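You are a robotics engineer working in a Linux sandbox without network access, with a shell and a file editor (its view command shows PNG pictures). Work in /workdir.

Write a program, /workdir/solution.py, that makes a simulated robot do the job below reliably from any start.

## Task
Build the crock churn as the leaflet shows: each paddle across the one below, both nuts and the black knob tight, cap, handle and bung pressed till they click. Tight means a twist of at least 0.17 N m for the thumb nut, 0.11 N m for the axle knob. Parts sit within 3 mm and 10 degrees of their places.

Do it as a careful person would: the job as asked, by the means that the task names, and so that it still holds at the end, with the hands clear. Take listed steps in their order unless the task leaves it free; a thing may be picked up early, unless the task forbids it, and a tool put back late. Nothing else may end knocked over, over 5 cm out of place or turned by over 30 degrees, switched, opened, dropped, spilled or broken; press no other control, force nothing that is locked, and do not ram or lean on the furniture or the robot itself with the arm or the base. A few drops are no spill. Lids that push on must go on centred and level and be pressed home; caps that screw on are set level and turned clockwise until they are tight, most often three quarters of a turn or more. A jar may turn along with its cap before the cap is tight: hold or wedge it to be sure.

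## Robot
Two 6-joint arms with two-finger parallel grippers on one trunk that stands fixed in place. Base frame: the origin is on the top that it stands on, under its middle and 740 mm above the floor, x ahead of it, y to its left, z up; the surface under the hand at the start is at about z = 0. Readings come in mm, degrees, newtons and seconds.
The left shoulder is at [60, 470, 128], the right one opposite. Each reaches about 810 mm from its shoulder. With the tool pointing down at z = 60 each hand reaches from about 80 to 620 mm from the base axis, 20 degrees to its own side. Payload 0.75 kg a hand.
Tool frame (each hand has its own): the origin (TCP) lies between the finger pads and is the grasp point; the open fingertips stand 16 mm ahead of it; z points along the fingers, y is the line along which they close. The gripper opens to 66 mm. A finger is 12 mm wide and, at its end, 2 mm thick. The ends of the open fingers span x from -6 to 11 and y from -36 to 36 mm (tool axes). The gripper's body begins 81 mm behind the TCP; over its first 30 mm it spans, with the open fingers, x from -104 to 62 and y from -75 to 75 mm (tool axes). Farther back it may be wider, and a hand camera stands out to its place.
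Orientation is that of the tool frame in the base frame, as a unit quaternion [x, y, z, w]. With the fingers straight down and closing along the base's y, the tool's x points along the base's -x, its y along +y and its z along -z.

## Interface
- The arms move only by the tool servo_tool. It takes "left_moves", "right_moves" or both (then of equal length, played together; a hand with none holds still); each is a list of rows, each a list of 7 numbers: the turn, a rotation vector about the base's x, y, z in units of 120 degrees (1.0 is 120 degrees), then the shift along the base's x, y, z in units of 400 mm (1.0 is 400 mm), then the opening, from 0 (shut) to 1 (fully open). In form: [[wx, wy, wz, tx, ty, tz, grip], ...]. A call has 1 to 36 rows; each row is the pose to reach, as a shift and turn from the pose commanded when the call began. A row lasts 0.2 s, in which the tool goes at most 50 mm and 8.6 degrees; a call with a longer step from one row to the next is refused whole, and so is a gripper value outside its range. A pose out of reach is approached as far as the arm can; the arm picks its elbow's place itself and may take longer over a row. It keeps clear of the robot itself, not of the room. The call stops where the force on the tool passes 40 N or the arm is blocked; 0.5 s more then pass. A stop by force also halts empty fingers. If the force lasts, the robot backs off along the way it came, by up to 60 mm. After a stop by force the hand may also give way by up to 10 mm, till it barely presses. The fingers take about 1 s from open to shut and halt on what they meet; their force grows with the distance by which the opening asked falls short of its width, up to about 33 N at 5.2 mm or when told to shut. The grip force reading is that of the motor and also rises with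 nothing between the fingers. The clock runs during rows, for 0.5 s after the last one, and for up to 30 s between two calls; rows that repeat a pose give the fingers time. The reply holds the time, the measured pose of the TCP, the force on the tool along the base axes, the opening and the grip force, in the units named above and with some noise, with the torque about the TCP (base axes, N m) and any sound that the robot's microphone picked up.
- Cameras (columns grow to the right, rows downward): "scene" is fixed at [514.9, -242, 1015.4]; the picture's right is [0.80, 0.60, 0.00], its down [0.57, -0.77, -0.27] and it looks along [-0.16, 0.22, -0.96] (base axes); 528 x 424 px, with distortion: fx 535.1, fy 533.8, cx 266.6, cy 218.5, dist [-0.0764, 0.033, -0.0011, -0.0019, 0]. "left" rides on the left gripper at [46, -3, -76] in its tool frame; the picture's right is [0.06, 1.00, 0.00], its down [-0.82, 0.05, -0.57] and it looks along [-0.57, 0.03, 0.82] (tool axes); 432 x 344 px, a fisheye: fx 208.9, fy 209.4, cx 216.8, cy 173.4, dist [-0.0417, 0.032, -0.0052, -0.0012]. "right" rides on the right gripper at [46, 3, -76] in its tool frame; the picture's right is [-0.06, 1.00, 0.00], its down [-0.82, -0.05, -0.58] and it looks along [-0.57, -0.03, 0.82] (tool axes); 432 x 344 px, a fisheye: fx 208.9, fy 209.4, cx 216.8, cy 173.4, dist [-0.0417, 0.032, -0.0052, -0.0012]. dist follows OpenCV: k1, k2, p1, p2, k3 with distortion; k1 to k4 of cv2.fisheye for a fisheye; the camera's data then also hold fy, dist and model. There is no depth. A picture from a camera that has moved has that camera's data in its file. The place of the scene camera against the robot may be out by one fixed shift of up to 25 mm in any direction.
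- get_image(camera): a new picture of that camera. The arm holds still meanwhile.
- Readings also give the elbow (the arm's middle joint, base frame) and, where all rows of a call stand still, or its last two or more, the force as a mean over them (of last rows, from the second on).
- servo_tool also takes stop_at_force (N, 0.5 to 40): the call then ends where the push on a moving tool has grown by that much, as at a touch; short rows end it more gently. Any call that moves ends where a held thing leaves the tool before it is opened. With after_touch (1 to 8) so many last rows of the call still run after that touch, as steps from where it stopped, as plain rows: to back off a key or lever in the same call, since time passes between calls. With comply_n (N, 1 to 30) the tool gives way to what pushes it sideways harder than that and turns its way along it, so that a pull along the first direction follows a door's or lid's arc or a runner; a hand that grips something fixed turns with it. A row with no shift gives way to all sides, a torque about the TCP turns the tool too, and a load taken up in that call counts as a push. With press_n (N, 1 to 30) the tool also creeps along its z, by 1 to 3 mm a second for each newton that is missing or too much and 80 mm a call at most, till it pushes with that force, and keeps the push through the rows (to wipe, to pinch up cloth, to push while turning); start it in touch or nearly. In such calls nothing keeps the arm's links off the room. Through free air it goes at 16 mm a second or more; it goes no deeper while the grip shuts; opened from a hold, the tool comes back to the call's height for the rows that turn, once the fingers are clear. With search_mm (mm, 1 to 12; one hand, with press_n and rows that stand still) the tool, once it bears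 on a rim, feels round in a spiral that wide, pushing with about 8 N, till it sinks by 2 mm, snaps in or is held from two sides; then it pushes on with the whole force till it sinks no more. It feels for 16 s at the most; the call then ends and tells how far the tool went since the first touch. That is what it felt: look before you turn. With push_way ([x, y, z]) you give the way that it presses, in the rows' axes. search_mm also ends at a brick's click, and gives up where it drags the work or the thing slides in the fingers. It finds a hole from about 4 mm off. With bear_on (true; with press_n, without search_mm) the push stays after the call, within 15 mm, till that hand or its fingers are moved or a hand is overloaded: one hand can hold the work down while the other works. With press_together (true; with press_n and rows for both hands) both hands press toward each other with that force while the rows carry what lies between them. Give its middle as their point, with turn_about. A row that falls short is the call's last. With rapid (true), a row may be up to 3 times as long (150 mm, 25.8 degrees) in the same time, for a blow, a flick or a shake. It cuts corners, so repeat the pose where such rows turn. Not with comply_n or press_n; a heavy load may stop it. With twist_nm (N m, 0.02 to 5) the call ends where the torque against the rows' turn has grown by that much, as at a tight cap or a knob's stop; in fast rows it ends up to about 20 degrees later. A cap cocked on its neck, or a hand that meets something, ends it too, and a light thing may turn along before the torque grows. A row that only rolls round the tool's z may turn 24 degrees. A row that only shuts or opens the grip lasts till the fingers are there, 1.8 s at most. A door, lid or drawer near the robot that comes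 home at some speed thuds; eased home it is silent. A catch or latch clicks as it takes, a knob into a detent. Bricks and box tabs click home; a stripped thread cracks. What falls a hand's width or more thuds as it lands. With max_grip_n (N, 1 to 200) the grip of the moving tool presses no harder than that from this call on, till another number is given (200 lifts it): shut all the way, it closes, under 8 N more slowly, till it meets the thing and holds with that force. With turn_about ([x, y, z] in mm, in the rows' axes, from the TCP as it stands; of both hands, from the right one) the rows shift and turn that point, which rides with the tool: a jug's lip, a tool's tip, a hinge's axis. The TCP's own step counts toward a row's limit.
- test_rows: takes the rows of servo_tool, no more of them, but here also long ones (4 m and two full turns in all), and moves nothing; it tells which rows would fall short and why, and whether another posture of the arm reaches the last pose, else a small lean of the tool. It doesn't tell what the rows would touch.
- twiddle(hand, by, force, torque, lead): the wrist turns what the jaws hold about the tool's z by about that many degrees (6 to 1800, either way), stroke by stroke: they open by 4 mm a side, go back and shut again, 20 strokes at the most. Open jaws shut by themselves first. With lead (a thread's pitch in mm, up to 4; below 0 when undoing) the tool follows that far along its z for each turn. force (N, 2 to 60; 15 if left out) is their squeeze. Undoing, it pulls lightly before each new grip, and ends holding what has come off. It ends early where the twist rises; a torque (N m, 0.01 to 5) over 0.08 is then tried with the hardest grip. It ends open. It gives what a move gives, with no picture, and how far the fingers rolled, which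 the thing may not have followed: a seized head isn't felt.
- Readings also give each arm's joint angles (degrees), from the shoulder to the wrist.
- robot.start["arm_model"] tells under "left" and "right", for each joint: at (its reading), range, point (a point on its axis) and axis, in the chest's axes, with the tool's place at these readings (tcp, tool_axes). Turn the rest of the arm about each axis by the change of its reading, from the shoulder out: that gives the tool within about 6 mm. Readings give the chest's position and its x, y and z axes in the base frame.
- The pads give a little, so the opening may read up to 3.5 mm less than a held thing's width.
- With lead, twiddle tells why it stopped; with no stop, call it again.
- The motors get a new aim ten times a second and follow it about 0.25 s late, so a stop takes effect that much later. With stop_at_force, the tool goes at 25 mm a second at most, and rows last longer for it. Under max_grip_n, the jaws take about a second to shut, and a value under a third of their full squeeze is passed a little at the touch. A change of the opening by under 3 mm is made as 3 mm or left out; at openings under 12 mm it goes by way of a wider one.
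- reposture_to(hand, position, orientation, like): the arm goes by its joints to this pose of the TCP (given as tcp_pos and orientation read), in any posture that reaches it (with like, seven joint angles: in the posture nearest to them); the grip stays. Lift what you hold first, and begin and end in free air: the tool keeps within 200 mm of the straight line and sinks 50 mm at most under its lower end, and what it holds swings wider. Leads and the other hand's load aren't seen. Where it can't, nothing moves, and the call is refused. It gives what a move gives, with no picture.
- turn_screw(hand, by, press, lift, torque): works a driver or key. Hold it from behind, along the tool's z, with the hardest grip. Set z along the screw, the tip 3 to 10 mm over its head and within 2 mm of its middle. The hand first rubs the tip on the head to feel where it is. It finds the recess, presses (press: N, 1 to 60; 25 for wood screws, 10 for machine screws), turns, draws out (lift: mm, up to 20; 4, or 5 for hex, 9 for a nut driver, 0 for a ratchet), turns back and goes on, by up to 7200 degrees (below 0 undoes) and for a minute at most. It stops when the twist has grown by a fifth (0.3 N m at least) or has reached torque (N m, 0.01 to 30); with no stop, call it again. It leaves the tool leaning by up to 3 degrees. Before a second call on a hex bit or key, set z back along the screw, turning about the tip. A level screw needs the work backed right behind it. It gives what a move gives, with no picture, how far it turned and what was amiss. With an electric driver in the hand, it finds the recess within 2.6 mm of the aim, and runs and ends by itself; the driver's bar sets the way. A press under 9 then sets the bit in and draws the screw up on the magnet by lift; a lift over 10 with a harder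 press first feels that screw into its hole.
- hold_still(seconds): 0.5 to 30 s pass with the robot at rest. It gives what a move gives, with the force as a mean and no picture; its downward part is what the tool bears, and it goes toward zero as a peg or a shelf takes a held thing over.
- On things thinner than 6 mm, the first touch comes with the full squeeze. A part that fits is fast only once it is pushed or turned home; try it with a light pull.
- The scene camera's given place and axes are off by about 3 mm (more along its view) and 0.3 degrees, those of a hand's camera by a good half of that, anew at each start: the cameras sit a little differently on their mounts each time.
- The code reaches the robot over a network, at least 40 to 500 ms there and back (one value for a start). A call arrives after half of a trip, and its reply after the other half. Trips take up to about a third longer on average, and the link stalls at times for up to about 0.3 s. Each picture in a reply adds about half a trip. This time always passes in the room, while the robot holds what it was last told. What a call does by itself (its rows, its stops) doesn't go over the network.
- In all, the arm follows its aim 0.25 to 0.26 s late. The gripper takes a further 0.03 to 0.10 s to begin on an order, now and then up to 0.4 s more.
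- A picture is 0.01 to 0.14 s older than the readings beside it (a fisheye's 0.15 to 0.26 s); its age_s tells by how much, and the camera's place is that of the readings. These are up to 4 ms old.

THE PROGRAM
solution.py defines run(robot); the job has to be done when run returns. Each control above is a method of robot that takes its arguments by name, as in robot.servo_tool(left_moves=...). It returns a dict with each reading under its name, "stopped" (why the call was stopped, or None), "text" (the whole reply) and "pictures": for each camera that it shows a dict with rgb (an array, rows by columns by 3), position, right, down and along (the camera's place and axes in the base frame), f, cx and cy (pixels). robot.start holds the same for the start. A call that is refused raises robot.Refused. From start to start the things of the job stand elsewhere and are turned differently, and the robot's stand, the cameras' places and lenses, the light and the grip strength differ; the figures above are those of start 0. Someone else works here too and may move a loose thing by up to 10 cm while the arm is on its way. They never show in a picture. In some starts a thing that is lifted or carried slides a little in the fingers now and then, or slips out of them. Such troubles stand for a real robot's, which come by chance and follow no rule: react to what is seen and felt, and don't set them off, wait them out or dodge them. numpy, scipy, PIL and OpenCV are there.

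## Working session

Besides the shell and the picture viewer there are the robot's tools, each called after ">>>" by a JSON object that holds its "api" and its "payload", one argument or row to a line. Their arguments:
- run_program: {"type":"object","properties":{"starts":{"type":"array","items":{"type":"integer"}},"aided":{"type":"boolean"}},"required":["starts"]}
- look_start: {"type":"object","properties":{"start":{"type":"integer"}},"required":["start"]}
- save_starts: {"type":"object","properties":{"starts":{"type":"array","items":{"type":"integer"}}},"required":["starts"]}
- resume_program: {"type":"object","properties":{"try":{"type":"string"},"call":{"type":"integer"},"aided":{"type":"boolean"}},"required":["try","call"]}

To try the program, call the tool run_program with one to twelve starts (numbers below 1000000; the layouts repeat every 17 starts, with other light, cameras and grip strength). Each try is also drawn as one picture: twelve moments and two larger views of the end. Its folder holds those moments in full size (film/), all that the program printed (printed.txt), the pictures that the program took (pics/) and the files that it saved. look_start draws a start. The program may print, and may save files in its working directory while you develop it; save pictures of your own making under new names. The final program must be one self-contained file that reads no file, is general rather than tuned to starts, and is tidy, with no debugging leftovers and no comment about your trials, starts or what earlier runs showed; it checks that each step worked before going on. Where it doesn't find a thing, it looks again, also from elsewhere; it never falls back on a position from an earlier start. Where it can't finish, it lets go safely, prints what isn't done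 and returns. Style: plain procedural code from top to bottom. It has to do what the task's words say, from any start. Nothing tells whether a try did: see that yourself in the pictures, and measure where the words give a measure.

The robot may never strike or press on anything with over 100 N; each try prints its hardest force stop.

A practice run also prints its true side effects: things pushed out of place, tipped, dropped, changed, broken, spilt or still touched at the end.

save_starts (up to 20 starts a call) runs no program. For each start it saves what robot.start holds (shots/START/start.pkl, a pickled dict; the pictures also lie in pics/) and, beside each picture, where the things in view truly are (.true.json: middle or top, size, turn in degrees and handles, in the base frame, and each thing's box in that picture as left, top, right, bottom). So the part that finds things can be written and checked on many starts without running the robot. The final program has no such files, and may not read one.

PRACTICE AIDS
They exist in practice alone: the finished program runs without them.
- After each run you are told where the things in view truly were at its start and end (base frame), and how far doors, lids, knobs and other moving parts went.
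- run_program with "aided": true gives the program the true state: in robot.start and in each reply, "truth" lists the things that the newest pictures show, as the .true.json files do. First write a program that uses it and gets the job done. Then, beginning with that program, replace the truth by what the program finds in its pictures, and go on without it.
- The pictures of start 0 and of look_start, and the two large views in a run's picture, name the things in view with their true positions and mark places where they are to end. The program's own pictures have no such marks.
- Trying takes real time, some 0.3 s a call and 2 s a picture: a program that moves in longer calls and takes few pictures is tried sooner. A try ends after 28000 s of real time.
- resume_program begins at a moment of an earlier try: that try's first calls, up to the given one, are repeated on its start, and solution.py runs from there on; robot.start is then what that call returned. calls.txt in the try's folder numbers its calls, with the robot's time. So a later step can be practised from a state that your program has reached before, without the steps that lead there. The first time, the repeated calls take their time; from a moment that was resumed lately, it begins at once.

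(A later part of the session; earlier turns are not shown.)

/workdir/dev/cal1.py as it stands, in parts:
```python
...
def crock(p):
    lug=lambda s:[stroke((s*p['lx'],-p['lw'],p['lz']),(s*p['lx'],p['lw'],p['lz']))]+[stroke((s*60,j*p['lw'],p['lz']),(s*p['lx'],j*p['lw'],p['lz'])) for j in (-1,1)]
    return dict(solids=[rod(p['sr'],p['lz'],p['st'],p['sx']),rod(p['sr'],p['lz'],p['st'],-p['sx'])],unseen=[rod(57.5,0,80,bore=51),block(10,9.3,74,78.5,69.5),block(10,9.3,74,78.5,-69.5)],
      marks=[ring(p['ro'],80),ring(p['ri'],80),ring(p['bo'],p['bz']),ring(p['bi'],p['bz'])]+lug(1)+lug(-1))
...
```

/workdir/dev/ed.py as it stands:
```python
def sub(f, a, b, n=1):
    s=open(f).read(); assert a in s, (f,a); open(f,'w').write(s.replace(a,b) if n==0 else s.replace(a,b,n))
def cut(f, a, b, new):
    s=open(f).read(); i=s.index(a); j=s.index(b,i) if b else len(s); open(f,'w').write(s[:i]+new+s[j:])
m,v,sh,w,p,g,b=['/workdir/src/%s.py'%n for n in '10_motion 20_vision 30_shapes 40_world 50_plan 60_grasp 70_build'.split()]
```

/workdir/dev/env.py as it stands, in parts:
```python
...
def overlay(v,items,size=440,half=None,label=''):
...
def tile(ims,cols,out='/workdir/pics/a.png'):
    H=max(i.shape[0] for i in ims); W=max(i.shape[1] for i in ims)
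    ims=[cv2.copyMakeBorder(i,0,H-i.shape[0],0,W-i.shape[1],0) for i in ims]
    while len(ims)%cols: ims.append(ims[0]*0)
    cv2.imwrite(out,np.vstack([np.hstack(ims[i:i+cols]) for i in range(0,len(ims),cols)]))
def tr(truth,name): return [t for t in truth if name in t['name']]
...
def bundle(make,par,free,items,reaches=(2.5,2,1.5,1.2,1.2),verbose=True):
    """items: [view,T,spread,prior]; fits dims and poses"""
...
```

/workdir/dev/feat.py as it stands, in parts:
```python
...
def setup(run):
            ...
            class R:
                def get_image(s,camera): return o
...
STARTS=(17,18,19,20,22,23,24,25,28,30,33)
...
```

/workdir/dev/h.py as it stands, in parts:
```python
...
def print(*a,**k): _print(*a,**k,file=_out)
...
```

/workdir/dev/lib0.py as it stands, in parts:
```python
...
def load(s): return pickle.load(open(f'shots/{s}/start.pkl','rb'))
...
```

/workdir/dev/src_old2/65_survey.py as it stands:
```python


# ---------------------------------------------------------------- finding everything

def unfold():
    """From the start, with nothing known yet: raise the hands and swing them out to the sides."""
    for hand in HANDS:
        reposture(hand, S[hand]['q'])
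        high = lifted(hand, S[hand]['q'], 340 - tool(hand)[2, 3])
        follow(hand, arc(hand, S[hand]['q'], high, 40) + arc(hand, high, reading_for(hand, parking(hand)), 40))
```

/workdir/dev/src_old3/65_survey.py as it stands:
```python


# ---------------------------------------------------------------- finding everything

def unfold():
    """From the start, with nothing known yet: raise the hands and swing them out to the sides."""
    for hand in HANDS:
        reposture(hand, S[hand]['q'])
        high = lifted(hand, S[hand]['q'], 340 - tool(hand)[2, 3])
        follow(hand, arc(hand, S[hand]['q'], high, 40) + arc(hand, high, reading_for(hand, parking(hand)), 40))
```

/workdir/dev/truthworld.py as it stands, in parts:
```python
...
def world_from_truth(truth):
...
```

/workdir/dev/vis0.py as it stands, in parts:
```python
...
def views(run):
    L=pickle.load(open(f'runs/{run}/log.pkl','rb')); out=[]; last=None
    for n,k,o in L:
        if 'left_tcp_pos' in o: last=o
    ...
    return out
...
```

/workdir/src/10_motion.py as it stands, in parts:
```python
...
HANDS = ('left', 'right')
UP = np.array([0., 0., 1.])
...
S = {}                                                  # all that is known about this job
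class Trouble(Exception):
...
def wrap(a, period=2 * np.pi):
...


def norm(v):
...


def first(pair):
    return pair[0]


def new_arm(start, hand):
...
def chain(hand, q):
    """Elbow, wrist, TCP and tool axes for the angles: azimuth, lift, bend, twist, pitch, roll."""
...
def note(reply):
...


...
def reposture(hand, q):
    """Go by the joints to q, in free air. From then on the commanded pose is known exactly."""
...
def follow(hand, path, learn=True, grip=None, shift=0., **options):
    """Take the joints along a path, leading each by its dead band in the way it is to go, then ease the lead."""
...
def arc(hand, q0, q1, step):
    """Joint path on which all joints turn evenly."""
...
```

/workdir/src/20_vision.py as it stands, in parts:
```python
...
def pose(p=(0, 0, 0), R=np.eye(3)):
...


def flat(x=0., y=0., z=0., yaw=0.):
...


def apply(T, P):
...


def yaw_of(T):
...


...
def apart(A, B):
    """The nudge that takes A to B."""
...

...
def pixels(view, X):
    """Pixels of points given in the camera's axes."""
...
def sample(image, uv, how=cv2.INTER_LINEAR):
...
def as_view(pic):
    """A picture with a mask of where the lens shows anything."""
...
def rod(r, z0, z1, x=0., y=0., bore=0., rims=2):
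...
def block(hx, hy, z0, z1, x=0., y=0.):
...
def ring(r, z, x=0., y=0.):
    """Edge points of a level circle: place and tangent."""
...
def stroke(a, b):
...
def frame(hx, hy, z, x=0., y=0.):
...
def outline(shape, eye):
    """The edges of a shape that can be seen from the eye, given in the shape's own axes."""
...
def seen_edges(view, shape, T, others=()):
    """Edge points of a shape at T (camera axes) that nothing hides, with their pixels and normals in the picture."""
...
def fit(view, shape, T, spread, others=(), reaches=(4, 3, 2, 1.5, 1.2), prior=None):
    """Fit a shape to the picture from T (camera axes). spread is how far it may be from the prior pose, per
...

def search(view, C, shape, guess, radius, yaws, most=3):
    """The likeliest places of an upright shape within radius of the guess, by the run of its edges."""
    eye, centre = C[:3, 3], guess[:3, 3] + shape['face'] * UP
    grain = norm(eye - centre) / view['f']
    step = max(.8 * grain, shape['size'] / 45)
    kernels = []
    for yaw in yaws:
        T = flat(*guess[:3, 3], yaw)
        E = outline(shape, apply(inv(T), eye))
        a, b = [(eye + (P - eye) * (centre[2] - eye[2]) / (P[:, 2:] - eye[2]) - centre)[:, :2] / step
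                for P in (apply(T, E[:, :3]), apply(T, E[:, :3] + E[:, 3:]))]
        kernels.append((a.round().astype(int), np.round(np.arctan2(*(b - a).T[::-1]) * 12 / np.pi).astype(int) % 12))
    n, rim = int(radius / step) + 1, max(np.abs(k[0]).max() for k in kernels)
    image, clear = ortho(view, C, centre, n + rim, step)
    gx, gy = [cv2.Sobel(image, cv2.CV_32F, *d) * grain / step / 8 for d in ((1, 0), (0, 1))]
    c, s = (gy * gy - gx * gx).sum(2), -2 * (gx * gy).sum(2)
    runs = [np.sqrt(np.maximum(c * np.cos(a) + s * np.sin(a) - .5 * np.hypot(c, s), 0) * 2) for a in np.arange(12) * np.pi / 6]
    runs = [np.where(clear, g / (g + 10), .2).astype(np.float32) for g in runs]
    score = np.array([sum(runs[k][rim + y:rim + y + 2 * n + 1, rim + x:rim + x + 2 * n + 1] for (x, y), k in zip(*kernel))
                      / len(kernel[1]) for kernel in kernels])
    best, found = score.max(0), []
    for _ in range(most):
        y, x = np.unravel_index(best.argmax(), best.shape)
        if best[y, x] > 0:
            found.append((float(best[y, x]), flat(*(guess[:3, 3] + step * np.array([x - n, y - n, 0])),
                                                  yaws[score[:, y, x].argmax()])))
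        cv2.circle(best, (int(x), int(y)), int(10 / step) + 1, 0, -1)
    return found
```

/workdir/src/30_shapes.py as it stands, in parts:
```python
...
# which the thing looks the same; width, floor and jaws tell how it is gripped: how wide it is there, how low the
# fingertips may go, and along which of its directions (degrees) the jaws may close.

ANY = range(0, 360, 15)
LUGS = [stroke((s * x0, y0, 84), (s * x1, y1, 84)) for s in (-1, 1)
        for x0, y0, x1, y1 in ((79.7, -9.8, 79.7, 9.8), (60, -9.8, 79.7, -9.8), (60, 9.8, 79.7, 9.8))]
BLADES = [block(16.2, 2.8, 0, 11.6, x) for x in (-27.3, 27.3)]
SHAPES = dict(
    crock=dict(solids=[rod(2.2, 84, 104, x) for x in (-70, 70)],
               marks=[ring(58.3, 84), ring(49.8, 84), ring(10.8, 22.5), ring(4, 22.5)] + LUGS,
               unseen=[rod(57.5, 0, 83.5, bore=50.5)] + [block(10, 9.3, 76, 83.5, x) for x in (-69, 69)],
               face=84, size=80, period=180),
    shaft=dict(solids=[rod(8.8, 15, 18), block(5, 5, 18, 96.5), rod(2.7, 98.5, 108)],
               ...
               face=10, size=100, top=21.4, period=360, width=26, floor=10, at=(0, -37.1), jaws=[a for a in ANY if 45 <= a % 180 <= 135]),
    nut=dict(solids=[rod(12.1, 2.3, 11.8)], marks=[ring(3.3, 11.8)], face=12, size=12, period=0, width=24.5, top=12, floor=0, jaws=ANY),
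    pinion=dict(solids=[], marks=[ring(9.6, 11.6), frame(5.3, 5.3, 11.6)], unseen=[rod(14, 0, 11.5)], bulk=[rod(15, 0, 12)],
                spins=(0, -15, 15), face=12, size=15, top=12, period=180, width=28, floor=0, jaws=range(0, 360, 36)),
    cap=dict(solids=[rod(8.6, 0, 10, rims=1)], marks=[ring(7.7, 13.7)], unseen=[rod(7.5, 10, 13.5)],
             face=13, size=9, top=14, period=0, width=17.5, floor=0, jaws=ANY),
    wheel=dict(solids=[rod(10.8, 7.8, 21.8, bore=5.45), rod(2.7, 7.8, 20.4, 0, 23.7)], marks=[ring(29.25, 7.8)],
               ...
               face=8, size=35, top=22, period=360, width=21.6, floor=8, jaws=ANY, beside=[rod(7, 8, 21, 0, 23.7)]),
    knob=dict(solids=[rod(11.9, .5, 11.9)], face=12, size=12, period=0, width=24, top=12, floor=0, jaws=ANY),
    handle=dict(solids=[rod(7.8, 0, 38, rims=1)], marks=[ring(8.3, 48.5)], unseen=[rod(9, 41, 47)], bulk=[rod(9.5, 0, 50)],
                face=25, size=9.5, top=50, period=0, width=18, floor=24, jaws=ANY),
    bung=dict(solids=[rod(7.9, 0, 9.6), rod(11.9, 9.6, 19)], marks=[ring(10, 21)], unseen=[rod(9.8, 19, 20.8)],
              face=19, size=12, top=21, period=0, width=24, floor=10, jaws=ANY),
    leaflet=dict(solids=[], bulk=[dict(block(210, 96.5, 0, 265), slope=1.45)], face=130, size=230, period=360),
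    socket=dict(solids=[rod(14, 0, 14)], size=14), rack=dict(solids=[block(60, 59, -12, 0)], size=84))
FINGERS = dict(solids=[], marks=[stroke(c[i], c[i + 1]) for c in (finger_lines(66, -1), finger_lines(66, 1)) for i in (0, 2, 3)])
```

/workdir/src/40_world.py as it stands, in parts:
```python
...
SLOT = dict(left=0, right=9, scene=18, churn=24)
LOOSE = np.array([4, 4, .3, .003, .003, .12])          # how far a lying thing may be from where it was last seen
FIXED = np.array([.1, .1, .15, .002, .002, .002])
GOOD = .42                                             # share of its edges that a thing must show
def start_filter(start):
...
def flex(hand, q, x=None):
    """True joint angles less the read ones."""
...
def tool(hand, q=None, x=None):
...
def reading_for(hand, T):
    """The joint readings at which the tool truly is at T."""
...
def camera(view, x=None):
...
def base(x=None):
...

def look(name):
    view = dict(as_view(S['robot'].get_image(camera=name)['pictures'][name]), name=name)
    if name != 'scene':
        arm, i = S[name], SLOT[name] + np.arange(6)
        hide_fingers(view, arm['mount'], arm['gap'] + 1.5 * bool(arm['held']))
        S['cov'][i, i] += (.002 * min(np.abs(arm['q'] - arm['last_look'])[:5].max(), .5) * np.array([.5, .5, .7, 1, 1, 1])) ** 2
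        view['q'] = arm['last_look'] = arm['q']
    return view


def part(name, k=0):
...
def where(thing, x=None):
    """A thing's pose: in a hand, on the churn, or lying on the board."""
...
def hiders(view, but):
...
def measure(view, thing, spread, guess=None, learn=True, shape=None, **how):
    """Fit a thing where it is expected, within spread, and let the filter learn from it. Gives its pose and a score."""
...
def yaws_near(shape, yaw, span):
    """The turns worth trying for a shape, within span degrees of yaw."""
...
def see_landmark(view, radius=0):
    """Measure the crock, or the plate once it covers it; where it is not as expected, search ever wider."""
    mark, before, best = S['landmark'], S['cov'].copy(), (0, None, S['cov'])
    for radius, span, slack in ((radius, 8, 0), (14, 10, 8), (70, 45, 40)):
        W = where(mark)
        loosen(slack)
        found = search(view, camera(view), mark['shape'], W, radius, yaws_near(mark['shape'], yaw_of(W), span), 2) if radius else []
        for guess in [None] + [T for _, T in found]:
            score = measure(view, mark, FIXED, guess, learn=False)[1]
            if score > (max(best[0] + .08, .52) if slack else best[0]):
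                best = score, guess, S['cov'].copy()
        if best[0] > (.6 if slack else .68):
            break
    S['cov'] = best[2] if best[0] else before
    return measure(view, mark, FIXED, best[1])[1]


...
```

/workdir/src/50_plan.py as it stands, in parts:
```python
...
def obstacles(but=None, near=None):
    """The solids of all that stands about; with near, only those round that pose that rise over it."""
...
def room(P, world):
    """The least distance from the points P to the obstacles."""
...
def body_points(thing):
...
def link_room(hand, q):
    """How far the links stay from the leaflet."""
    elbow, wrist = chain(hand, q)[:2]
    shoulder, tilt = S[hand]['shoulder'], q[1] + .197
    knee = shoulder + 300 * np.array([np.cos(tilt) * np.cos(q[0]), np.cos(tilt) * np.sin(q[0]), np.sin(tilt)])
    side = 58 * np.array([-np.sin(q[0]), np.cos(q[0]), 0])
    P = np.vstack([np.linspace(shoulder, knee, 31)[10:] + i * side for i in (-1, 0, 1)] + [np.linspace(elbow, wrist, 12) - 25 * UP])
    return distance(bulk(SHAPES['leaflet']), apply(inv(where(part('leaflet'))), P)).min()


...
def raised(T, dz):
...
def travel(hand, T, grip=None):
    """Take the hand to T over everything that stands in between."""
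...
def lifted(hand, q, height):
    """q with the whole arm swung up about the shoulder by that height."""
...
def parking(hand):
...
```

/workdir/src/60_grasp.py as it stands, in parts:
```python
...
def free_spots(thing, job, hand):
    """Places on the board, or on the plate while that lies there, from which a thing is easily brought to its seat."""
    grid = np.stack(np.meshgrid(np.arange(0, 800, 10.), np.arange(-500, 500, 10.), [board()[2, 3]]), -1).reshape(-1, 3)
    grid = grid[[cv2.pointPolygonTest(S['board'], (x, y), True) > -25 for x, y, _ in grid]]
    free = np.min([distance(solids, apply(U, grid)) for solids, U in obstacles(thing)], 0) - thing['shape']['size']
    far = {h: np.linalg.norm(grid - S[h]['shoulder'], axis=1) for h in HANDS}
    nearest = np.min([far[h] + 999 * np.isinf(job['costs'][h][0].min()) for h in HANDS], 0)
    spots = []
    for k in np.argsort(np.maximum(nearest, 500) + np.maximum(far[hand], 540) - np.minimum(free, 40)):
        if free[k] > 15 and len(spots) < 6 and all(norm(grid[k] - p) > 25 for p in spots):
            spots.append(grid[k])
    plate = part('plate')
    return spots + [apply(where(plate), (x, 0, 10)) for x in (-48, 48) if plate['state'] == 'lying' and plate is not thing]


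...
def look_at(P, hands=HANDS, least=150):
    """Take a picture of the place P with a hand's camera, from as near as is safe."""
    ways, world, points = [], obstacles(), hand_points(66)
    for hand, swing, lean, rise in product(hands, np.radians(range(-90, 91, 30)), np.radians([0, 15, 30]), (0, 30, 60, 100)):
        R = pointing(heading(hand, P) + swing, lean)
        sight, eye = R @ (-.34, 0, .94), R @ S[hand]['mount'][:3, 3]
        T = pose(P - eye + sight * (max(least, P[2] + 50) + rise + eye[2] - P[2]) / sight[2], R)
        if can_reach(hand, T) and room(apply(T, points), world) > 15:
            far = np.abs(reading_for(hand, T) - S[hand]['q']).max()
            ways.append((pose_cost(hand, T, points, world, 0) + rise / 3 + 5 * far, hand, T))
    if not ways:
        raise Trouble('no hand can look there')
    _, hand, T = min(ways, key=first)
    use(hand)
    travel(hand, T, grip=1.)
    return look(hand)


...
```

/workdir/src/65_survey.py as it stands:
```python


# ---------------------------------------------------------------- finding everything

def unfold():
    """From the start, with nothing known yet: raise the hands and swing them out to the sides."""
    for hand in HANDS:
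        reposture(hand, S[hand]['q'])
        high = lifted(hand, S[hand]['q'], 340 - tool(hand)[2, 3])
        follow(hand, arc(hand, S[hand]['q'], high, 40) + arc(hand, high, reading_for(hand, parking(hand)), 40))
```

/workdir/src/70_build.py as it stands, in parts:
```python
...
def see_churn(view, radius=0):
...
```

```bash
cd /workdir && cat > dev/t.py <<'E'
exec(open('/workdir/dev/ed.py').read())
sub(sh,'''# fingertips may go, and along which of its directions (degrees) the jaws may close.
''','''# fingertips may go, and along which of its directions (degrees) the jaws may close. tint bounds the top's log
# brightness, redness and yellowness against the board's, and the log brightness of its middle against the rest.
''')
sub(sh,"SHAPES = dict(\n","SHEET = [(-210, -96.3, 3.7), (210, -96.3, 3.7), (210, 55.7, 264.5), (-210, 55.7, 264.5)]\nBORED = (-1, -.2, -.3, -9), (1, .25, .7, -.35)\nSHAPES = dict(\n")
sub(sh,"marks=[ring(3.3, 11.8)], face=12, size=12, period=0, width=24.5, top=12, floor=0, jaws=ANY),","marks=[ring(3.3, 11.8)], tint=BORED,\n             face=12, size=12, period=0, width=24.5, top=12, floor=0, jaws=ANY),")
sub(sh,"spins=(0, -15, 15), face=12,","tint=BORED, spins=(0, -15, 15), face=12,")
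sub(sh,"unseen=[rod(7.5, 10, 13.5)],\n","unseen=[rod(7.5, 10, 13.5)],\n             tint=((-1, .22, -.3, -.2), (.3, 2, .15, .3)),")
sub(sh,"             face=13, size=9,"," face=13, size=9,")
sub(sh,"knob=dict(solids=[rod(11.9, .5, 11.9)], face=12,","knob=dict(solids=[rod(11.9, .5, 11.9)], tint=((-3, -.2, -.3, -.15), (.05, .08, -.02, .2)),\n              face=12,")
sub(sh,"                face=25, size=9.5,","                tint=((.05, -.15, -.08, -.15), (.6, .12, .25, .15)), face=25, size=9.5,")
sub(sh,"              face=19, size=12,","              tint=((0, -.07, .02, -.15), (.5, .15, .3, .15)), face=19, size=12,")
sub(sh,"    leaflet=dict(solids=[], bulk=[dict(block(210, 96.5, 0, 265), slope=1.45)], face=130, size=230, period=360),",
"""    leaflet=dict(solids=[], marks=[stroke(SHEET[i - 1], SHEET[i])[::3] for i in range(4)],
                 bulk=[dict(block(210, 78, 0, 265, 0, -18.5), slope=1.72)], face=100, size=230, period=360),
    board=dict(solids=[], marks=[frame(*BOARD, 0)[::3]], face=0, size=250, period=180),""")
sub(sh,"ANY = range(0, 360, 15)\n","ANY = range(0, 360, 15)\nBOARD = np.array([368.5, 144])\n")
sub(p,'''    elbow, wrist = chain(hand, q)[:2]
    shoulder, tilt''','''    q = q + flex(hand, q)
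    elbow, wrist = chain(hand, q)[:2]
    shoulder, tilt''')
sub(p,"side = 58 *","side = 35 *")
sub(p,"[np.linspace(elbow, wrist, 12) - 25 * UP])","[np.linspace(elbow, wrist, 16)])")
sub(p,"apply(inv(where(part('leaflet'))), P)).min()\n","apply(inv(where(part('leaflet'))), P)).min() - 29\n")
sub(g,'''    grid = np.stack(np.meshgrid(np.arange(0, 800, 10.), np.arange(-500, 500, 10.), [board()[2, 3]]), -1).reshape(-1, 3)
    grid = grid[[cv2.pointPolygonTest(S['board'], (x, y), True) > -25 for x, y, _ in grid]]
''','''    grid = tiles(where(part('board')), BOARD - max(thing['shape']['size'], 35), 5)
''')
sub(v,'''def search(view, C''','''def tiles(T, half, radius):
    """The middles of squares, at most radius from middle to edge, that cover a rectangle round T."""
    return apply(T, [(x, y, 0) for x, y in product(*[np.linspace(-h, h, 2 * int(h / radius) + 3)[1::2] for h in half])])


def search(view, C''')
sub(w,'''def look(name):
    view = dict(as_view(S['robot'].get_image(camera=name)['pictures'][name]), name=name)
''','''def look(name, reply=None):
    reply = reply or S['robot'].get_image(camera=name)
    view = dict(as_view(reply['pictures'][name]), name=name)
''')
sub(w,"(70, 45, 40)):","(110, 45, 50)):")
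open('/workdir/src/65_survey.py','w').write('''

# ---------------------------------------------------------------- finding everything

SURE = .5                                              # the score from which a thing counts as found


def new_thing(name, T, state='lying'):
    return dict(name=name, shape=SHAPES[name], pose=T, state=state)


def upright(T, z):
    return flat(T[0, 3], T[1, 3], z, yaw_of(T))


def unfold():
    """From the start, with nothing known yet: raise the hands and swing them out to the sides."""
    for hand in HANDS:
        reposture(hand, S[hand]['q'])
        high = lifted(hand, S[hand]['q'], 340 - tool(hand)[2, 3])
        follow(hand, arc(hand, S[hand]['q'], high, 40) + arc(hand, high, reading_for(hand, parking(hand)), 40))


def likeliest(view, shape, W, half, span, most):
    """The best matches of an upright shape in a rectangle round W, turned by up to span degrees from it."""
    C, yaws = camera(view), yaws_near(shape, yaw_of(W), span)
    radius = min(max(norm((C - W)[:3, 3]) / (20 if shape['face'] > 22 else 9), 30), max(half))
    found = [match for P in tiles(W, half, radius / 1.2) for match in search(view, C, shape, flat(*P), radius, yaws)]
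    best = []
    for _, T in sorted(found, key=first, reverse=True):
        if len(best) < most and all(norm((T - U)[:3, 3]) > 6 for U in best):
            best.append(T)
    return best


def find_crock(view):
    def tried(T):
        S['x'][SLOT['churn']:][:3] = T[0, 3], T[1, 3], yaw_of(T)
        return measure(view, part('crock'), FIXED, learn=False)[1]
    return tried(max(likeliest(view, SHAPES['crock'], board() @ flat(380), (260, 330), 90, 6), key=tried, default=base())) > SURE


def find_fixture(view, thing, guesses, half, span, learn=False):
    """Find the board or the leaflet near one of the guesses; true if it was found."""
    def tried(T, learn=False):
        thing['pose'] = inv(board()) @ T
        return measure(view, thing, np.array([30, 30, .3, .002, .002, .1]), learn=learn, reaches=(6, 4, 3, 2, 1.5, 1.2))
    level = thing['pose'][2, 3]
    found = [T for W in guesses for T in likeliest(view, thing['shape'], W, half, span, 5)]
    T, score = tried(max(found, key=lambda T: tried(T)[1], default=guesses[0]), learn)
    thing['pose'] = upright(T, level)
    return score > GOOD


def find_ground(view):
    """Find the crock, the board under it and the leaflet beside it, which tells the churn's back from its front."""
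    leaflet = part('leaflet')
    found = (find_crock(view) and find_fixture(view, part('board'), [base()], (120, 120), 12, True) and see_landmark(view, 60) > GOOD
             and find_fixture(view, leaflet, [base() @ flat(yaw=a) @ flat(0, 240, -10) for a in (0, np.pi)], (130, 70), 14))
    if found and abs(wrap(yaw_of(leaflet['pose']) - yaw_of(base()))) > np.pi / 2:
        S['x'][SLOT['churn'] + 2] += np.pi
    return found


def get_bearings(start):
    """Find the ground plan in the scene camera, then bring it and both hands to terms on the crock."""
    S['things'] = [new_thing('crock', flat(), 'built'), new_thing('board', flat(), 'fixed'), new_thing('leaflet', flat(z=-10), 'fixed')]
    S['landmark'], before = part('crock'), (S['x'], S['cov'])
    early = [look(name, start) for name in ('scene',) + HANDS]
    unfold()
    for view in [look('scene')] + early:
        S['x'], S['cov'] = before[0].copy(), before[1].copy()
        if find_ground(view):
            break
    else:
        raise Trouble('the crock and the leaflet cannot be found')
    for hand in sorted(HANDS, key=lambda hand: -norm(S[hand]['shoulder'] - where(part('leaflet'))[:3, 3])):
        see_churn(look_over(apply(base(), 84 * UP), [hand]), 25)
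        see_landmark(view, 30)
        for thing in (part('board'), part('leaflet')):
            find_fixture(view, thing, [where(thing)], (35, 35), 2)


def look_over(P, hands=HANDS):
    """Look at a place, keeping over anything that may stand on the board."""
    S['things'].append(new_thing('headroom', part('board')['pose'], 'fixed'))
    try:
        return look_at(P, hands)
    finally:
        S['things'].pop()


def off_tint(view, shape, T):
    """By how much the colours of a thing's top, at T in the camera's axes, miss those of its kind."""
    if 'tint' not in shape:
        return 0
    if 'ground' not in view:
        uv = pixels(view, apply(inv(camera(view)), tiles(where(part('board')), BOARD - 10, 6)))
        view['ground'] = np.median(sample(view['image'], uv[sample(view['clear'], uv, cv2.INTER_NEAREST) > 0]), 0)
    P = np.vstack([shape['top'] * UP, ring(.55 * shape['size'], shape['top'])[:, :3]])
    top = np.log((sample(view['image'], pixels(view, apply(T, P))) + 8) / (view['ground'] + 8))
    r, g, b = np.median(top[1:], 0)
    tint = np.array([(r + g + b) / 3, r - g, g - b, top[0].mean() - (r + g + b) / 3])
    return min(2 * np.abs(tint - np.clip(tint, *shape['tint'])).sum(), .4)


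def judged(views, name, W):
    """A thing supposed at W, scored and placed by the three views that show that place best."""
    thing, shape = new_thing(name, inv(board()) @ W), SHAPES[name]

    def worth(view):
        T = inv(camera(view)) @ W
        seen = len(seen_edges(view, shape, T, hiders(view, thing))[0]) / len(outline(shape, inv(T)[:3, 3]))
        return (view['f'] / norm(T[:3, 3])) ** 2 * max(seen - .6, 1e-6) * (T[2, 3] > 0)
    marks = []
    for weight, view in sorted(((worth(view), view) for view in views), key=first, reverse=True)[:3]:
        C = camera(view)
        for _, U in search(view, C, shape, W, 14, yaws_near(shape, yaw_of(W), 6), 1):
            T, _, score = fit(view, shape, inv(C) @ U, LOOSE + (0, 0, 2, .01, .01, 0), hiders(view, thing))
            marks.append((weight, score - off_tint(view, shape, T), C @ T))
    score = sum(weight * score for weight, score, _ in marks) / (sum(map(first, marks)) + 1e-3)
    return dict(thing, score=score, pose=upright(marks[0][2] if marks else W, thing['pose'][2, 3]))


def stands_free(thing):
    P = np.vstack([body_points(thing), (0, 0, 0)]) * (.8, .8, 0) + 4 * UP
    return room(apply(where(thing), P), [(solids, U) for solids, U in obstacles() if solids is not SHAPES['socket']['solids']]) > -1


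def proposals(view, name, count):
    """Where a view suggests things of a kind: on the board, and on the plate or, for that itself, on its rack."""
    W = where(part('board'))
    areas = [(W, BOARD + 30)] if view['name'] == 'scene' else [(upright(pose(view['place']), W[2, 3]), (130, 130))]
    if name == 'plate':
        areas += [(raised(W, 12), half) for W, half in areas]
    else:
        areas += [(raised(where(t), 10), (80, 56)) for t in S['things'] if t['name'] == 'plate']
    return [T for W, half in areas for T in likeliest(view, SHAPES[name], W, half, 180, count + (4 if view['name'] == 'scene' else 1))]


def take_stock(views, wanted):
    """Find the wanted things, the large ones first. The scene camera proposes, and where that fails the hands do."""
    def missing(name):
        return wanted.count(name) - sum(t['name'] == name and t['state'] == 'lying' for t in S['things'])
    S['things'] = [t for t in S['things'] if t['state'] != 'lying']
    for kinds in (['plate'], ['wheel'], ['paddle'], ['shaft'], [name for name in SHAPES if 'tint' in SHAPES[name]]):
        for sources in (views[:1], views[1:]):
            found = [judged(views, name, W) for name in kinds if missing(name)
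                     for view in sources for W in proposals(view, name, missing(name))]
            for thing in sorted(found, key=lambda t: -t['score']):
                if thing['score'] > SURE and missing(thing['name']) and stands_free(thing):
                    S['things'].append(thing)
    return [name for name in set(wanted) if missing(name)]
''')
sub(sh,"    socket=dict(","    headroom=dict(solids=[block(*BOARD, 0, 110)], size=400),\n    socket=dict(")
sub(g,'''    travel(hand, T, grip=1.)
    return look(hand)''','''    travel(hand, T, grip=1.)
    return dict(look(hand), place=P)''')
E
python dev/t.py && sed -i "s/^    S\['board'\]=.*/    S['things'].append(dict(name='board',shape=SHAPES['board'],pose=upright(base()@flat(0,-40),0),state='fixed'))/" dev/truthworld.py && cat > dev/ground.py <<'E'
exec(open('/workdir/dev/feat.py').read())
def test(st,view,truth,tag):
    S['things'] = [new_thing('crock', flat(), 'built'), new_thing('board', flat(), 'fixed'), new_thing('leaflet', flat(z=-10), 'fixed')]
    S['landmark']=part('crock'); t0=time.time(); ok=find_ground(view)
    c=tr(truth,'churn crock')[0]; l=(tr(truth,'leaflet')+[None])[0]; TC=flat(*c['centre'][:2],10,np.radians(c['yaw']))
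    d=apart(TC,base()); rel=lambda A,B,C,D:(lambda e:np.r_[e[:2],np.degrees(e[5])].round(1))(apart(inv(A)@B,inv(C)@D))
    sc=[measure(view,t,np.array([3,3,.3,.002,.002,.02]),learn=False)[1] for t in S['things']]
    print(tag,ok,'%.0fs'%(time.time()-t0),np.round(sc,2),'crock',np.r_[d[:3],np.degrees(d[5])].round(1),'board',rel(TC,TC@flat(0,-40),base(),where(part('board')))[:2],'leaf',l and rel(TC,flat(*l['centre'][:2],0,np.radians(l['yaw'])),base(),where(part('leaflet'))),flush=True)
if sys.argv[1]=='runs':
    for s in STARTS:
        V=setup('021_start%d'%s); test(None,V[0],V[0]['truth'],s)
else:
    for s in map(int,sys.argv[2:]):
        st=pickle.load(open('/workdir/shots/%d/start.pkl'%s,'rb')); S.clear()
        for h in HANDS: new_arm(st,h)
        note(st); start_filter(st); J=json.load(open('/workdir/shots/%d/pics/000_scene.true.json'%s)); J=J if isinstance(J,list) else J['things']
        if tr(J,'churn crock'): test(st,look(sys.argv[1],st),J,s)
E
(python dev/ground.py runs > /tmp/g1 2>&1 & python dev/ground.py scene 15 16 108 122 131 136 137 140 102 100 > /tmp/g2 2>&1; wait); cat /tmp/g1 /tmp/g2
```

```text
17 True 6s [0.86 0.89 0.96] crock [ -2.3 -21.8   0.    0. ] board [-0.3  0.5] leaf [-1.4  0.5 -0.2]
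18 True 10s [0.9  0.88 0.93] crock [ 10.1 -15.    0.   -0.1] board [0.5 1.9] leaf [-0.4 -0.1  0.1]
19 True 9s [0.76 0.87 0.95] crock [16.2 -7.7  0.   0.1] board [1.9 2.1] leaf [0.6 0.6 0.3]
20 True 6s [0.89 0.83 0.9 ] crock [  2.1 -20.2  -0.    0.6] board [-4.1  1.7] leaf [ 2.  -0.7 -0.4]
22 True 12s [0.57 0.78 0.69] crock [ 23.6 -47.7   0.2  -2.8] board [-17.7  16. ] leaf [-25.4   7.    1.1]
23 True 10s [0.91 0.86 0.93] crock [12.   4.6 -0.  -0.3] board [-0.5  1. ] leaf [ 0.1 -0.3  0.1]
24 True 6s [0.89 0.88 0.94] crock [-15.3 -17.3   0.1   0.3] board [-0.1  1. ] leaf [ 1.8 -0.8 -0.5]
25 True 9s [0.88 0.89 0.94] crock [0.1 9.2 0.  0.2] board [0.6 2.8] leaf [-0.7 -0.2 -0.4]
28 True 10s [0.82 0.86 0.94] crock [15.  -4.7 -0.   0.3] board [2.1 2.1] leaf [ 1.5 -0.2  0. ]
30 True 10s [0.9  0.89 0.94] crock [10.3  7.6  0.  -0.2] board [0.8 1.9] leaf [0.7 0.3 0.2]
33 True 11s [0.7  0.84 0.94] crock [  0.2 -17.2   0.   -0.1] board [2.3 1.5] leaf [-0.5 -0.2 -0.1]
15 True 10s [0.87 0.87 0.88] crock [ 8.6 21.7  0.  -0. ] board [-0.4 -1.1] leaf [ 2.   1.6 -0.2]
16 True 10s [0.91 0.84 0.9 ] crock [ -5.  -21.7   0.    0.1] board [1.1 0.2] leaf [ 1.   0.  -0.6]
108 True 6s [0.8  0.8  0.82] crock [-16.2   5.6  -0.    0.6] board [-0.8 -0.9] leaf [ 4.9  1.6 -0.7]
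122 True 10s [0.87 0.85 0.83] crock [-10.6 -17.3  -0.    0. ] board [ 0.1 -0.4] leaf [ 1.6  0.3 -0.4]
131 True 10s [0.86 0.82 0.77] crock [-17.5   6.9   0.1  -0.4] board [0.3 1. ] leaf [ 0.1 -0.4 -0.1]
136 True 10s [0.92 0.81 0.82] crock [ 10.4 -21.7   0.    0.3] board [-2.5  1.2] leaf [-0.3 -0.2 -0.3]
137 True 10s [0.72 0.87 0.84] crock [-10.7  14.4  -0.   -0.1] board [0.2 0.5] leaf [ 2.1  0.2 -0.3]
140 True 6s [0.8  0.81 0.66] crock [-20.3   0.5   0.  179.9] board [-0.3 80.8] leaf None
102 True 6s [0.82 0.73 0.88] crock [ -7.7 -19.5   0.1   0.2] board [-1.4  2.1] leaf [ 0.8  0.3 -0.6]
100 True 11s [0.9  0.81 0.82] crock [19.9  5.1 -0.   0. ] board [1.  1.5] leaf [ 1.1  0.2 -0.3]
```

```bash
cd /workdir && cat > dev/t.py <<'E'
exec(open('/workdir/dev/feat.py').read())
ims=[]
def go_(view):
    S['things'] = [new_thing('crock', flat(), 'built'), new_thing('board', flat(), 'fixed'), new_thing('leaflet', flat(z=-10), 'fixed')]
    S['landmark']=part('crock'); find_ground(view); C=inv(camera(view)); print(S['x'][18:])
    ims.append(overlay(view,[(t['shape'],C@where(t)) for t in S['things']],900,212))
V=setup('021_start22'); go_(V[0])
st=pickle.load(open('/workdir/shots/140/start.pkl','rb')); S.clear()
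for h in HANDS: new_arm(st,h)
note(st); start_filter(st); go_(look('scene',st)); print([(t['name'],t['centre'],t['yaw']) for t in json.load(open('/workdir/shots/140/pics/000_scene.true.json'))][:20], where(part('leaflet')))
tile(ims,2)
E
python dev/t.py
```

```text
[  1.74  14.14  12.87   0.    -0.     0.01 339.04  -9.52   2.31  10.2 ]
[ -2.59   2.38   1.93  -0.     0.    -0.   336.02 -74.74  -0.79  10.04]Traceback (most recent call last):
  File "/workdir/dev/t.py", line 10, in <module>
    note(st); start_filter(st); go_(look('scene',st)); print([(t['name'],t['centre'],t['yaw']) for t in json.load(open('/workdir/shots/140/pics/000_scene.true.json'))][:20], where(part('leaflet')))
                                                               ~^^^^^^^^
TypeError: string indices must be integers, not 'str'
```

View /workdir/pics/a.png

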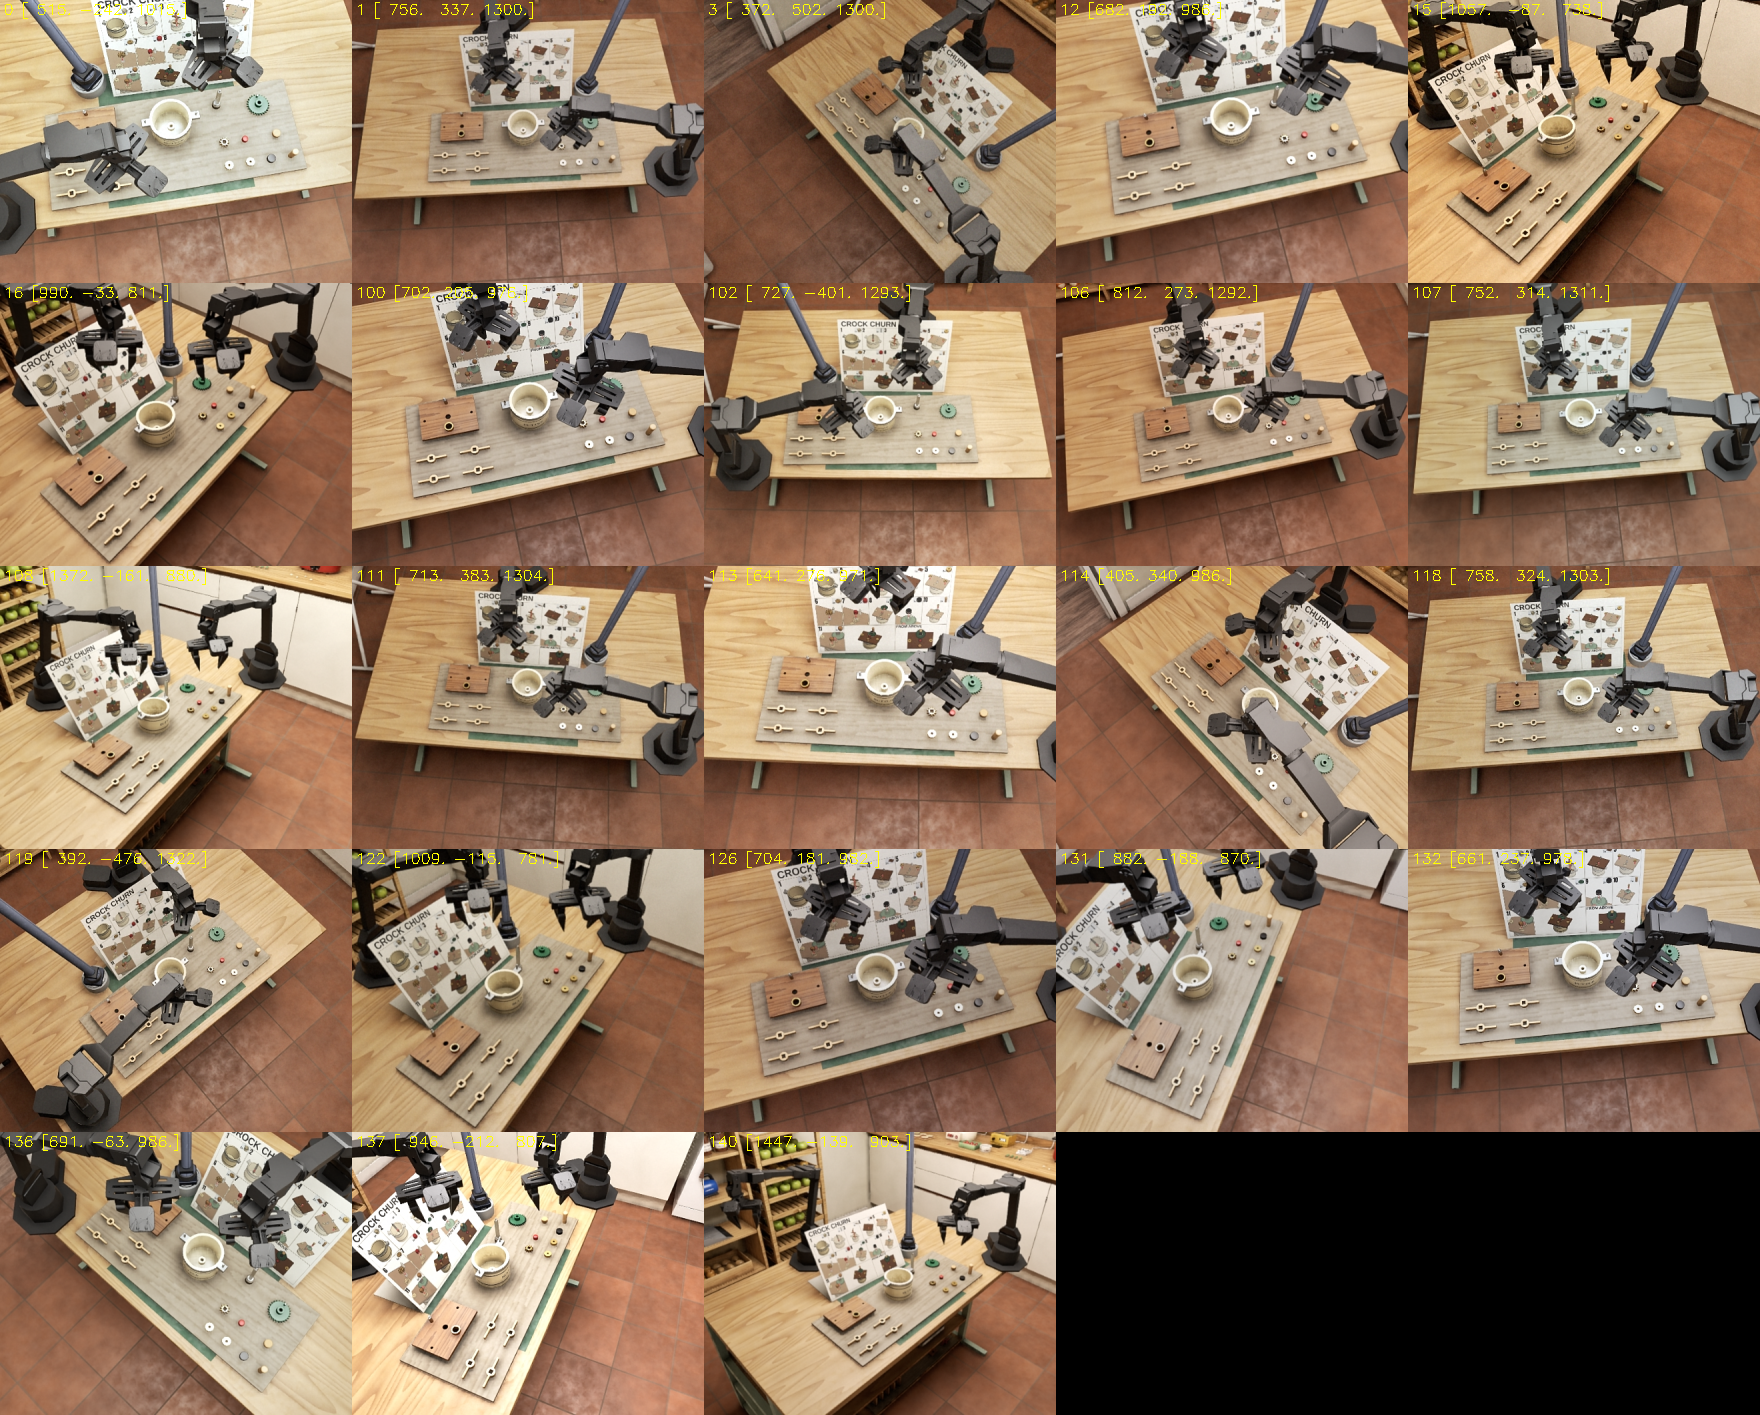

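```bash
cd /workdir && sed -i "s/; print(\[(t\['name'\].*$/; print([(t['name'],t['centre'],t['yaw']) for f in glob.glob('\/workdir\/shots\/140\/pics\/*.true.json') for t in json.load(open(f))['things'] if 'crock' in t['name']], where(part('leaflet')))/; s/,900,212)/,700,212)/" dev/t.py && python dev/t.py
```

```text
[  1.74  14.14  12.87   0.    -0.     0.01 339.04  -9.52   2.31  10.2 ]
[ -2.59   2.38   1.93  -0.     0.    -0.   336.02 -74.74  -0.79  10.04]
[('churn crock', [322.0, -60.0, 62.0], 135.0), ('crock churn board', [350.0, -32.0, 13.0], 135.0), ('churn crock', [322.0, -60.0, 62.0], 135.0), ('crock churn board', [350.0, -32.0, 13.0], 135.0), ('churn crock', [322.0, -60.0, 62.0], 135.0), ('crock churn board', [350.0, -32.0, 13.0], 135.0)] [[  0.71   0.71   0.   655.9 ]
 [ -0.71   0.71   0.    79.96]
 [  0.     0.     1.     0.04]
 [  0.     0.     0.     1.  ]]
```

View /workdir/pics/a.png

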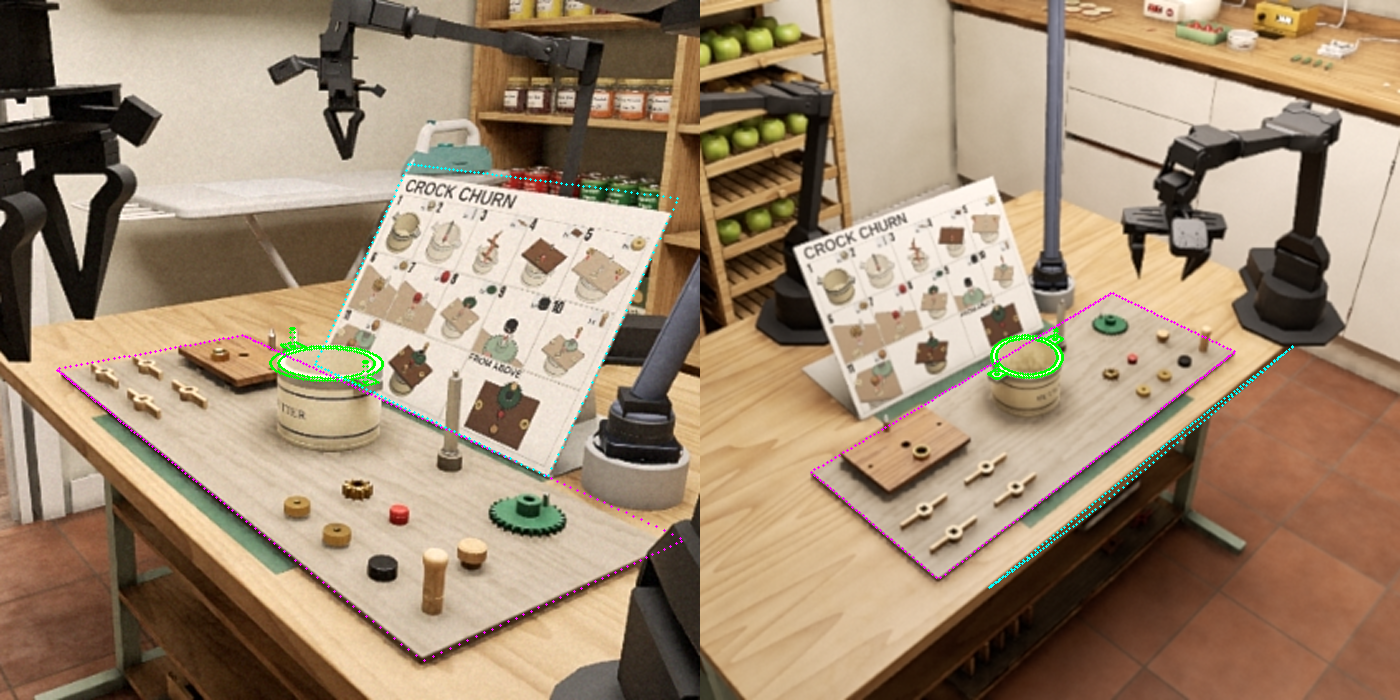

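```bash
cd /workdir && cat > dev/t.py <<'E'
exec(open('/workdir/dev/feat.py').read())
st=pickle.load(open('/workdir/shots/140/start.pkl','rb')); S.clear()
for h in HANDS: new_arm(st,h)
note(st); start_filter(st); view=look('scene',st)
S['things'] = [new_thing('crock', flat(), 'built'), new_thing('board', flat(), 'fixed'), new_thing('leaflet', flat(z=-10), 'fixed')]
S['landmark']=part('crock'); find_ground(view); S['x'][26]+=np.pi; th=part('leaflet'); ims=[]
for T in likeliest(view,th['shape'],base()@flat(0,240,-10),(230,150),24,5):
    th['pose']=inv(board())@T; U,sc=measure(view, th, np.array([30, 30, .3, .002, .002, .1]), learn=False, reaches=(6, 4, 3, 2, 1.5, 1.2)); print(apart(base(),T),apart(base(),U),sc)
    ims.append(overlay(view,[(th['shape'],inv(camera(view))@T),(th['shape'],inv(camera(view))@U)],400))
tile(ims,5)
E
python dev/t.py
```

```text
[-14.12 232.87 -10.     0.     0.    -0.08] [-16.21 235.37 -11.99   0.    -0.    -0.07] 0.9290473307236602
[-21.99 232.6  -10.     0.     0.    -0.05] [-16.19 235.38 -11.99   0.    -0.    -0.07] 0.9293141705723921
[-25.15 223.19 -10.     0.     0.    -0.05] [-16.18 235.38 -11.99   0.    -0.    -0.07] 0.9291596878520598
[ -3.28 236.5  -10.     0.     0.    -0.07] [-16.22 235.36 -11.98   0.    -0.    -0.07] 0.9289512957302086
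[-39.56 201.48 -10.     0.     0.    -0.01] [-34.21 206.1  -10.94   0.     0.    -0.03] 0.5880094744169465
```

```bash
cd /workdir && sed -i 's/(230,150),24,5)/(130,70),14,8)/' dev/t.py && python dev/t.py
```

```text
[-14.47 234.02 -10.     0.     0.    -0.05] [-16.2  235.37 -11.99   0.    -0.    -0.07] 0.9290280706309121
[-10.87 244.87 -10.     0.     0.    -0.08] [-16.2  235.36 -11.99   0.    -0.    -0.07] 0.9290435500448686
[-17.88 213.66 -10.     0.     0.    -0.03] [-35.5  205.49  -9.03   0.     0.01  -0.03] 0.5996703418115398
[-25.3  230.38 -10.     0.     0.    -0.04] [-16.2  235.38 -11.99   0.    -0.    -0.07] 0.9290739371038949
[ -3.74 237.38 -10.     0.     0.    -0.03] [-16.22 235.36 -11.98   0.    -0.    -0.07] 0.928757759907742
[ 75.79 230.32 -10.     0.     0.    -0.05] [ 75.68 228.92 -11.6    0.    -0.    -0.07] 0.6561685833803791
[-28.73 217.25 -10.     0.     0.    -0.03] [-16.21 235.38 -11.98   0.    -0.    -0.07] 0.9291255241389899
[ 57.91 209.93 -10.     0.     0.    -0.05] [ 61.82 213.46  -9.74  -0.    -0.    -0.06] 0.35808481631339356
```

```bash
cd /workdir && cat > dev/t.py <<'E'
exec(open('/workdir/dev/feat.py').read())
def crock(p): return dict(SHAPES['crock'],solids=SHAPES['crock']['solids']+[rod(p['r'],p['z'],78,rims=1)],unseen=[rod(56.5, 0, 83.5, bore=50.5)]+SHAPES['crock']['unseen'][1:])
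def crock(p):
    n=60; a=np.linspace(0,2*np.pi,n,endpoint=False); R=lambda r,z:np.column_stack([r*np.cos(a),r*np.sin(a),z+0*a,-np.sin(a),np.cos(a),0*a])
    return dict(SHAPES['crock'],marks=SHAPES['crock']['marks']+[R(p['r'],p['z'])],unseen=[rod(55.5, 1, 83.5, bore=50.5)]+SHAPES['crock']['unseen'][1:])
I=[]
for s in STARTS:
    V=setup('021_start%d'%s); world_from_truth(V[0]['truth'])
    for v in V[1:3]: see_landmark(v,25)
    for v in V[4:]:
        if see_landmark(v)>.6: T=inv(camera(v))@base(); I.append([v,T,np.array([2,2,2,.01,.01,.02]),T])
print(len(I)); p=bundle(crock,dict(r=57.5,z=.5),['r','z'],I)
V=setup('021_start22'); world_from_truth(V[0]['truth']); v=V[0]
tile([overlay(i[0],[(crock(p),i[1])],400) for i in I[:7]]+[overlay(v,[(crock(p),inv(camera(v))@base())],400,60)],4)
E
python dev/t.py
```

```text
54
r=57.81(0.07) z=0.68(0.14)
```

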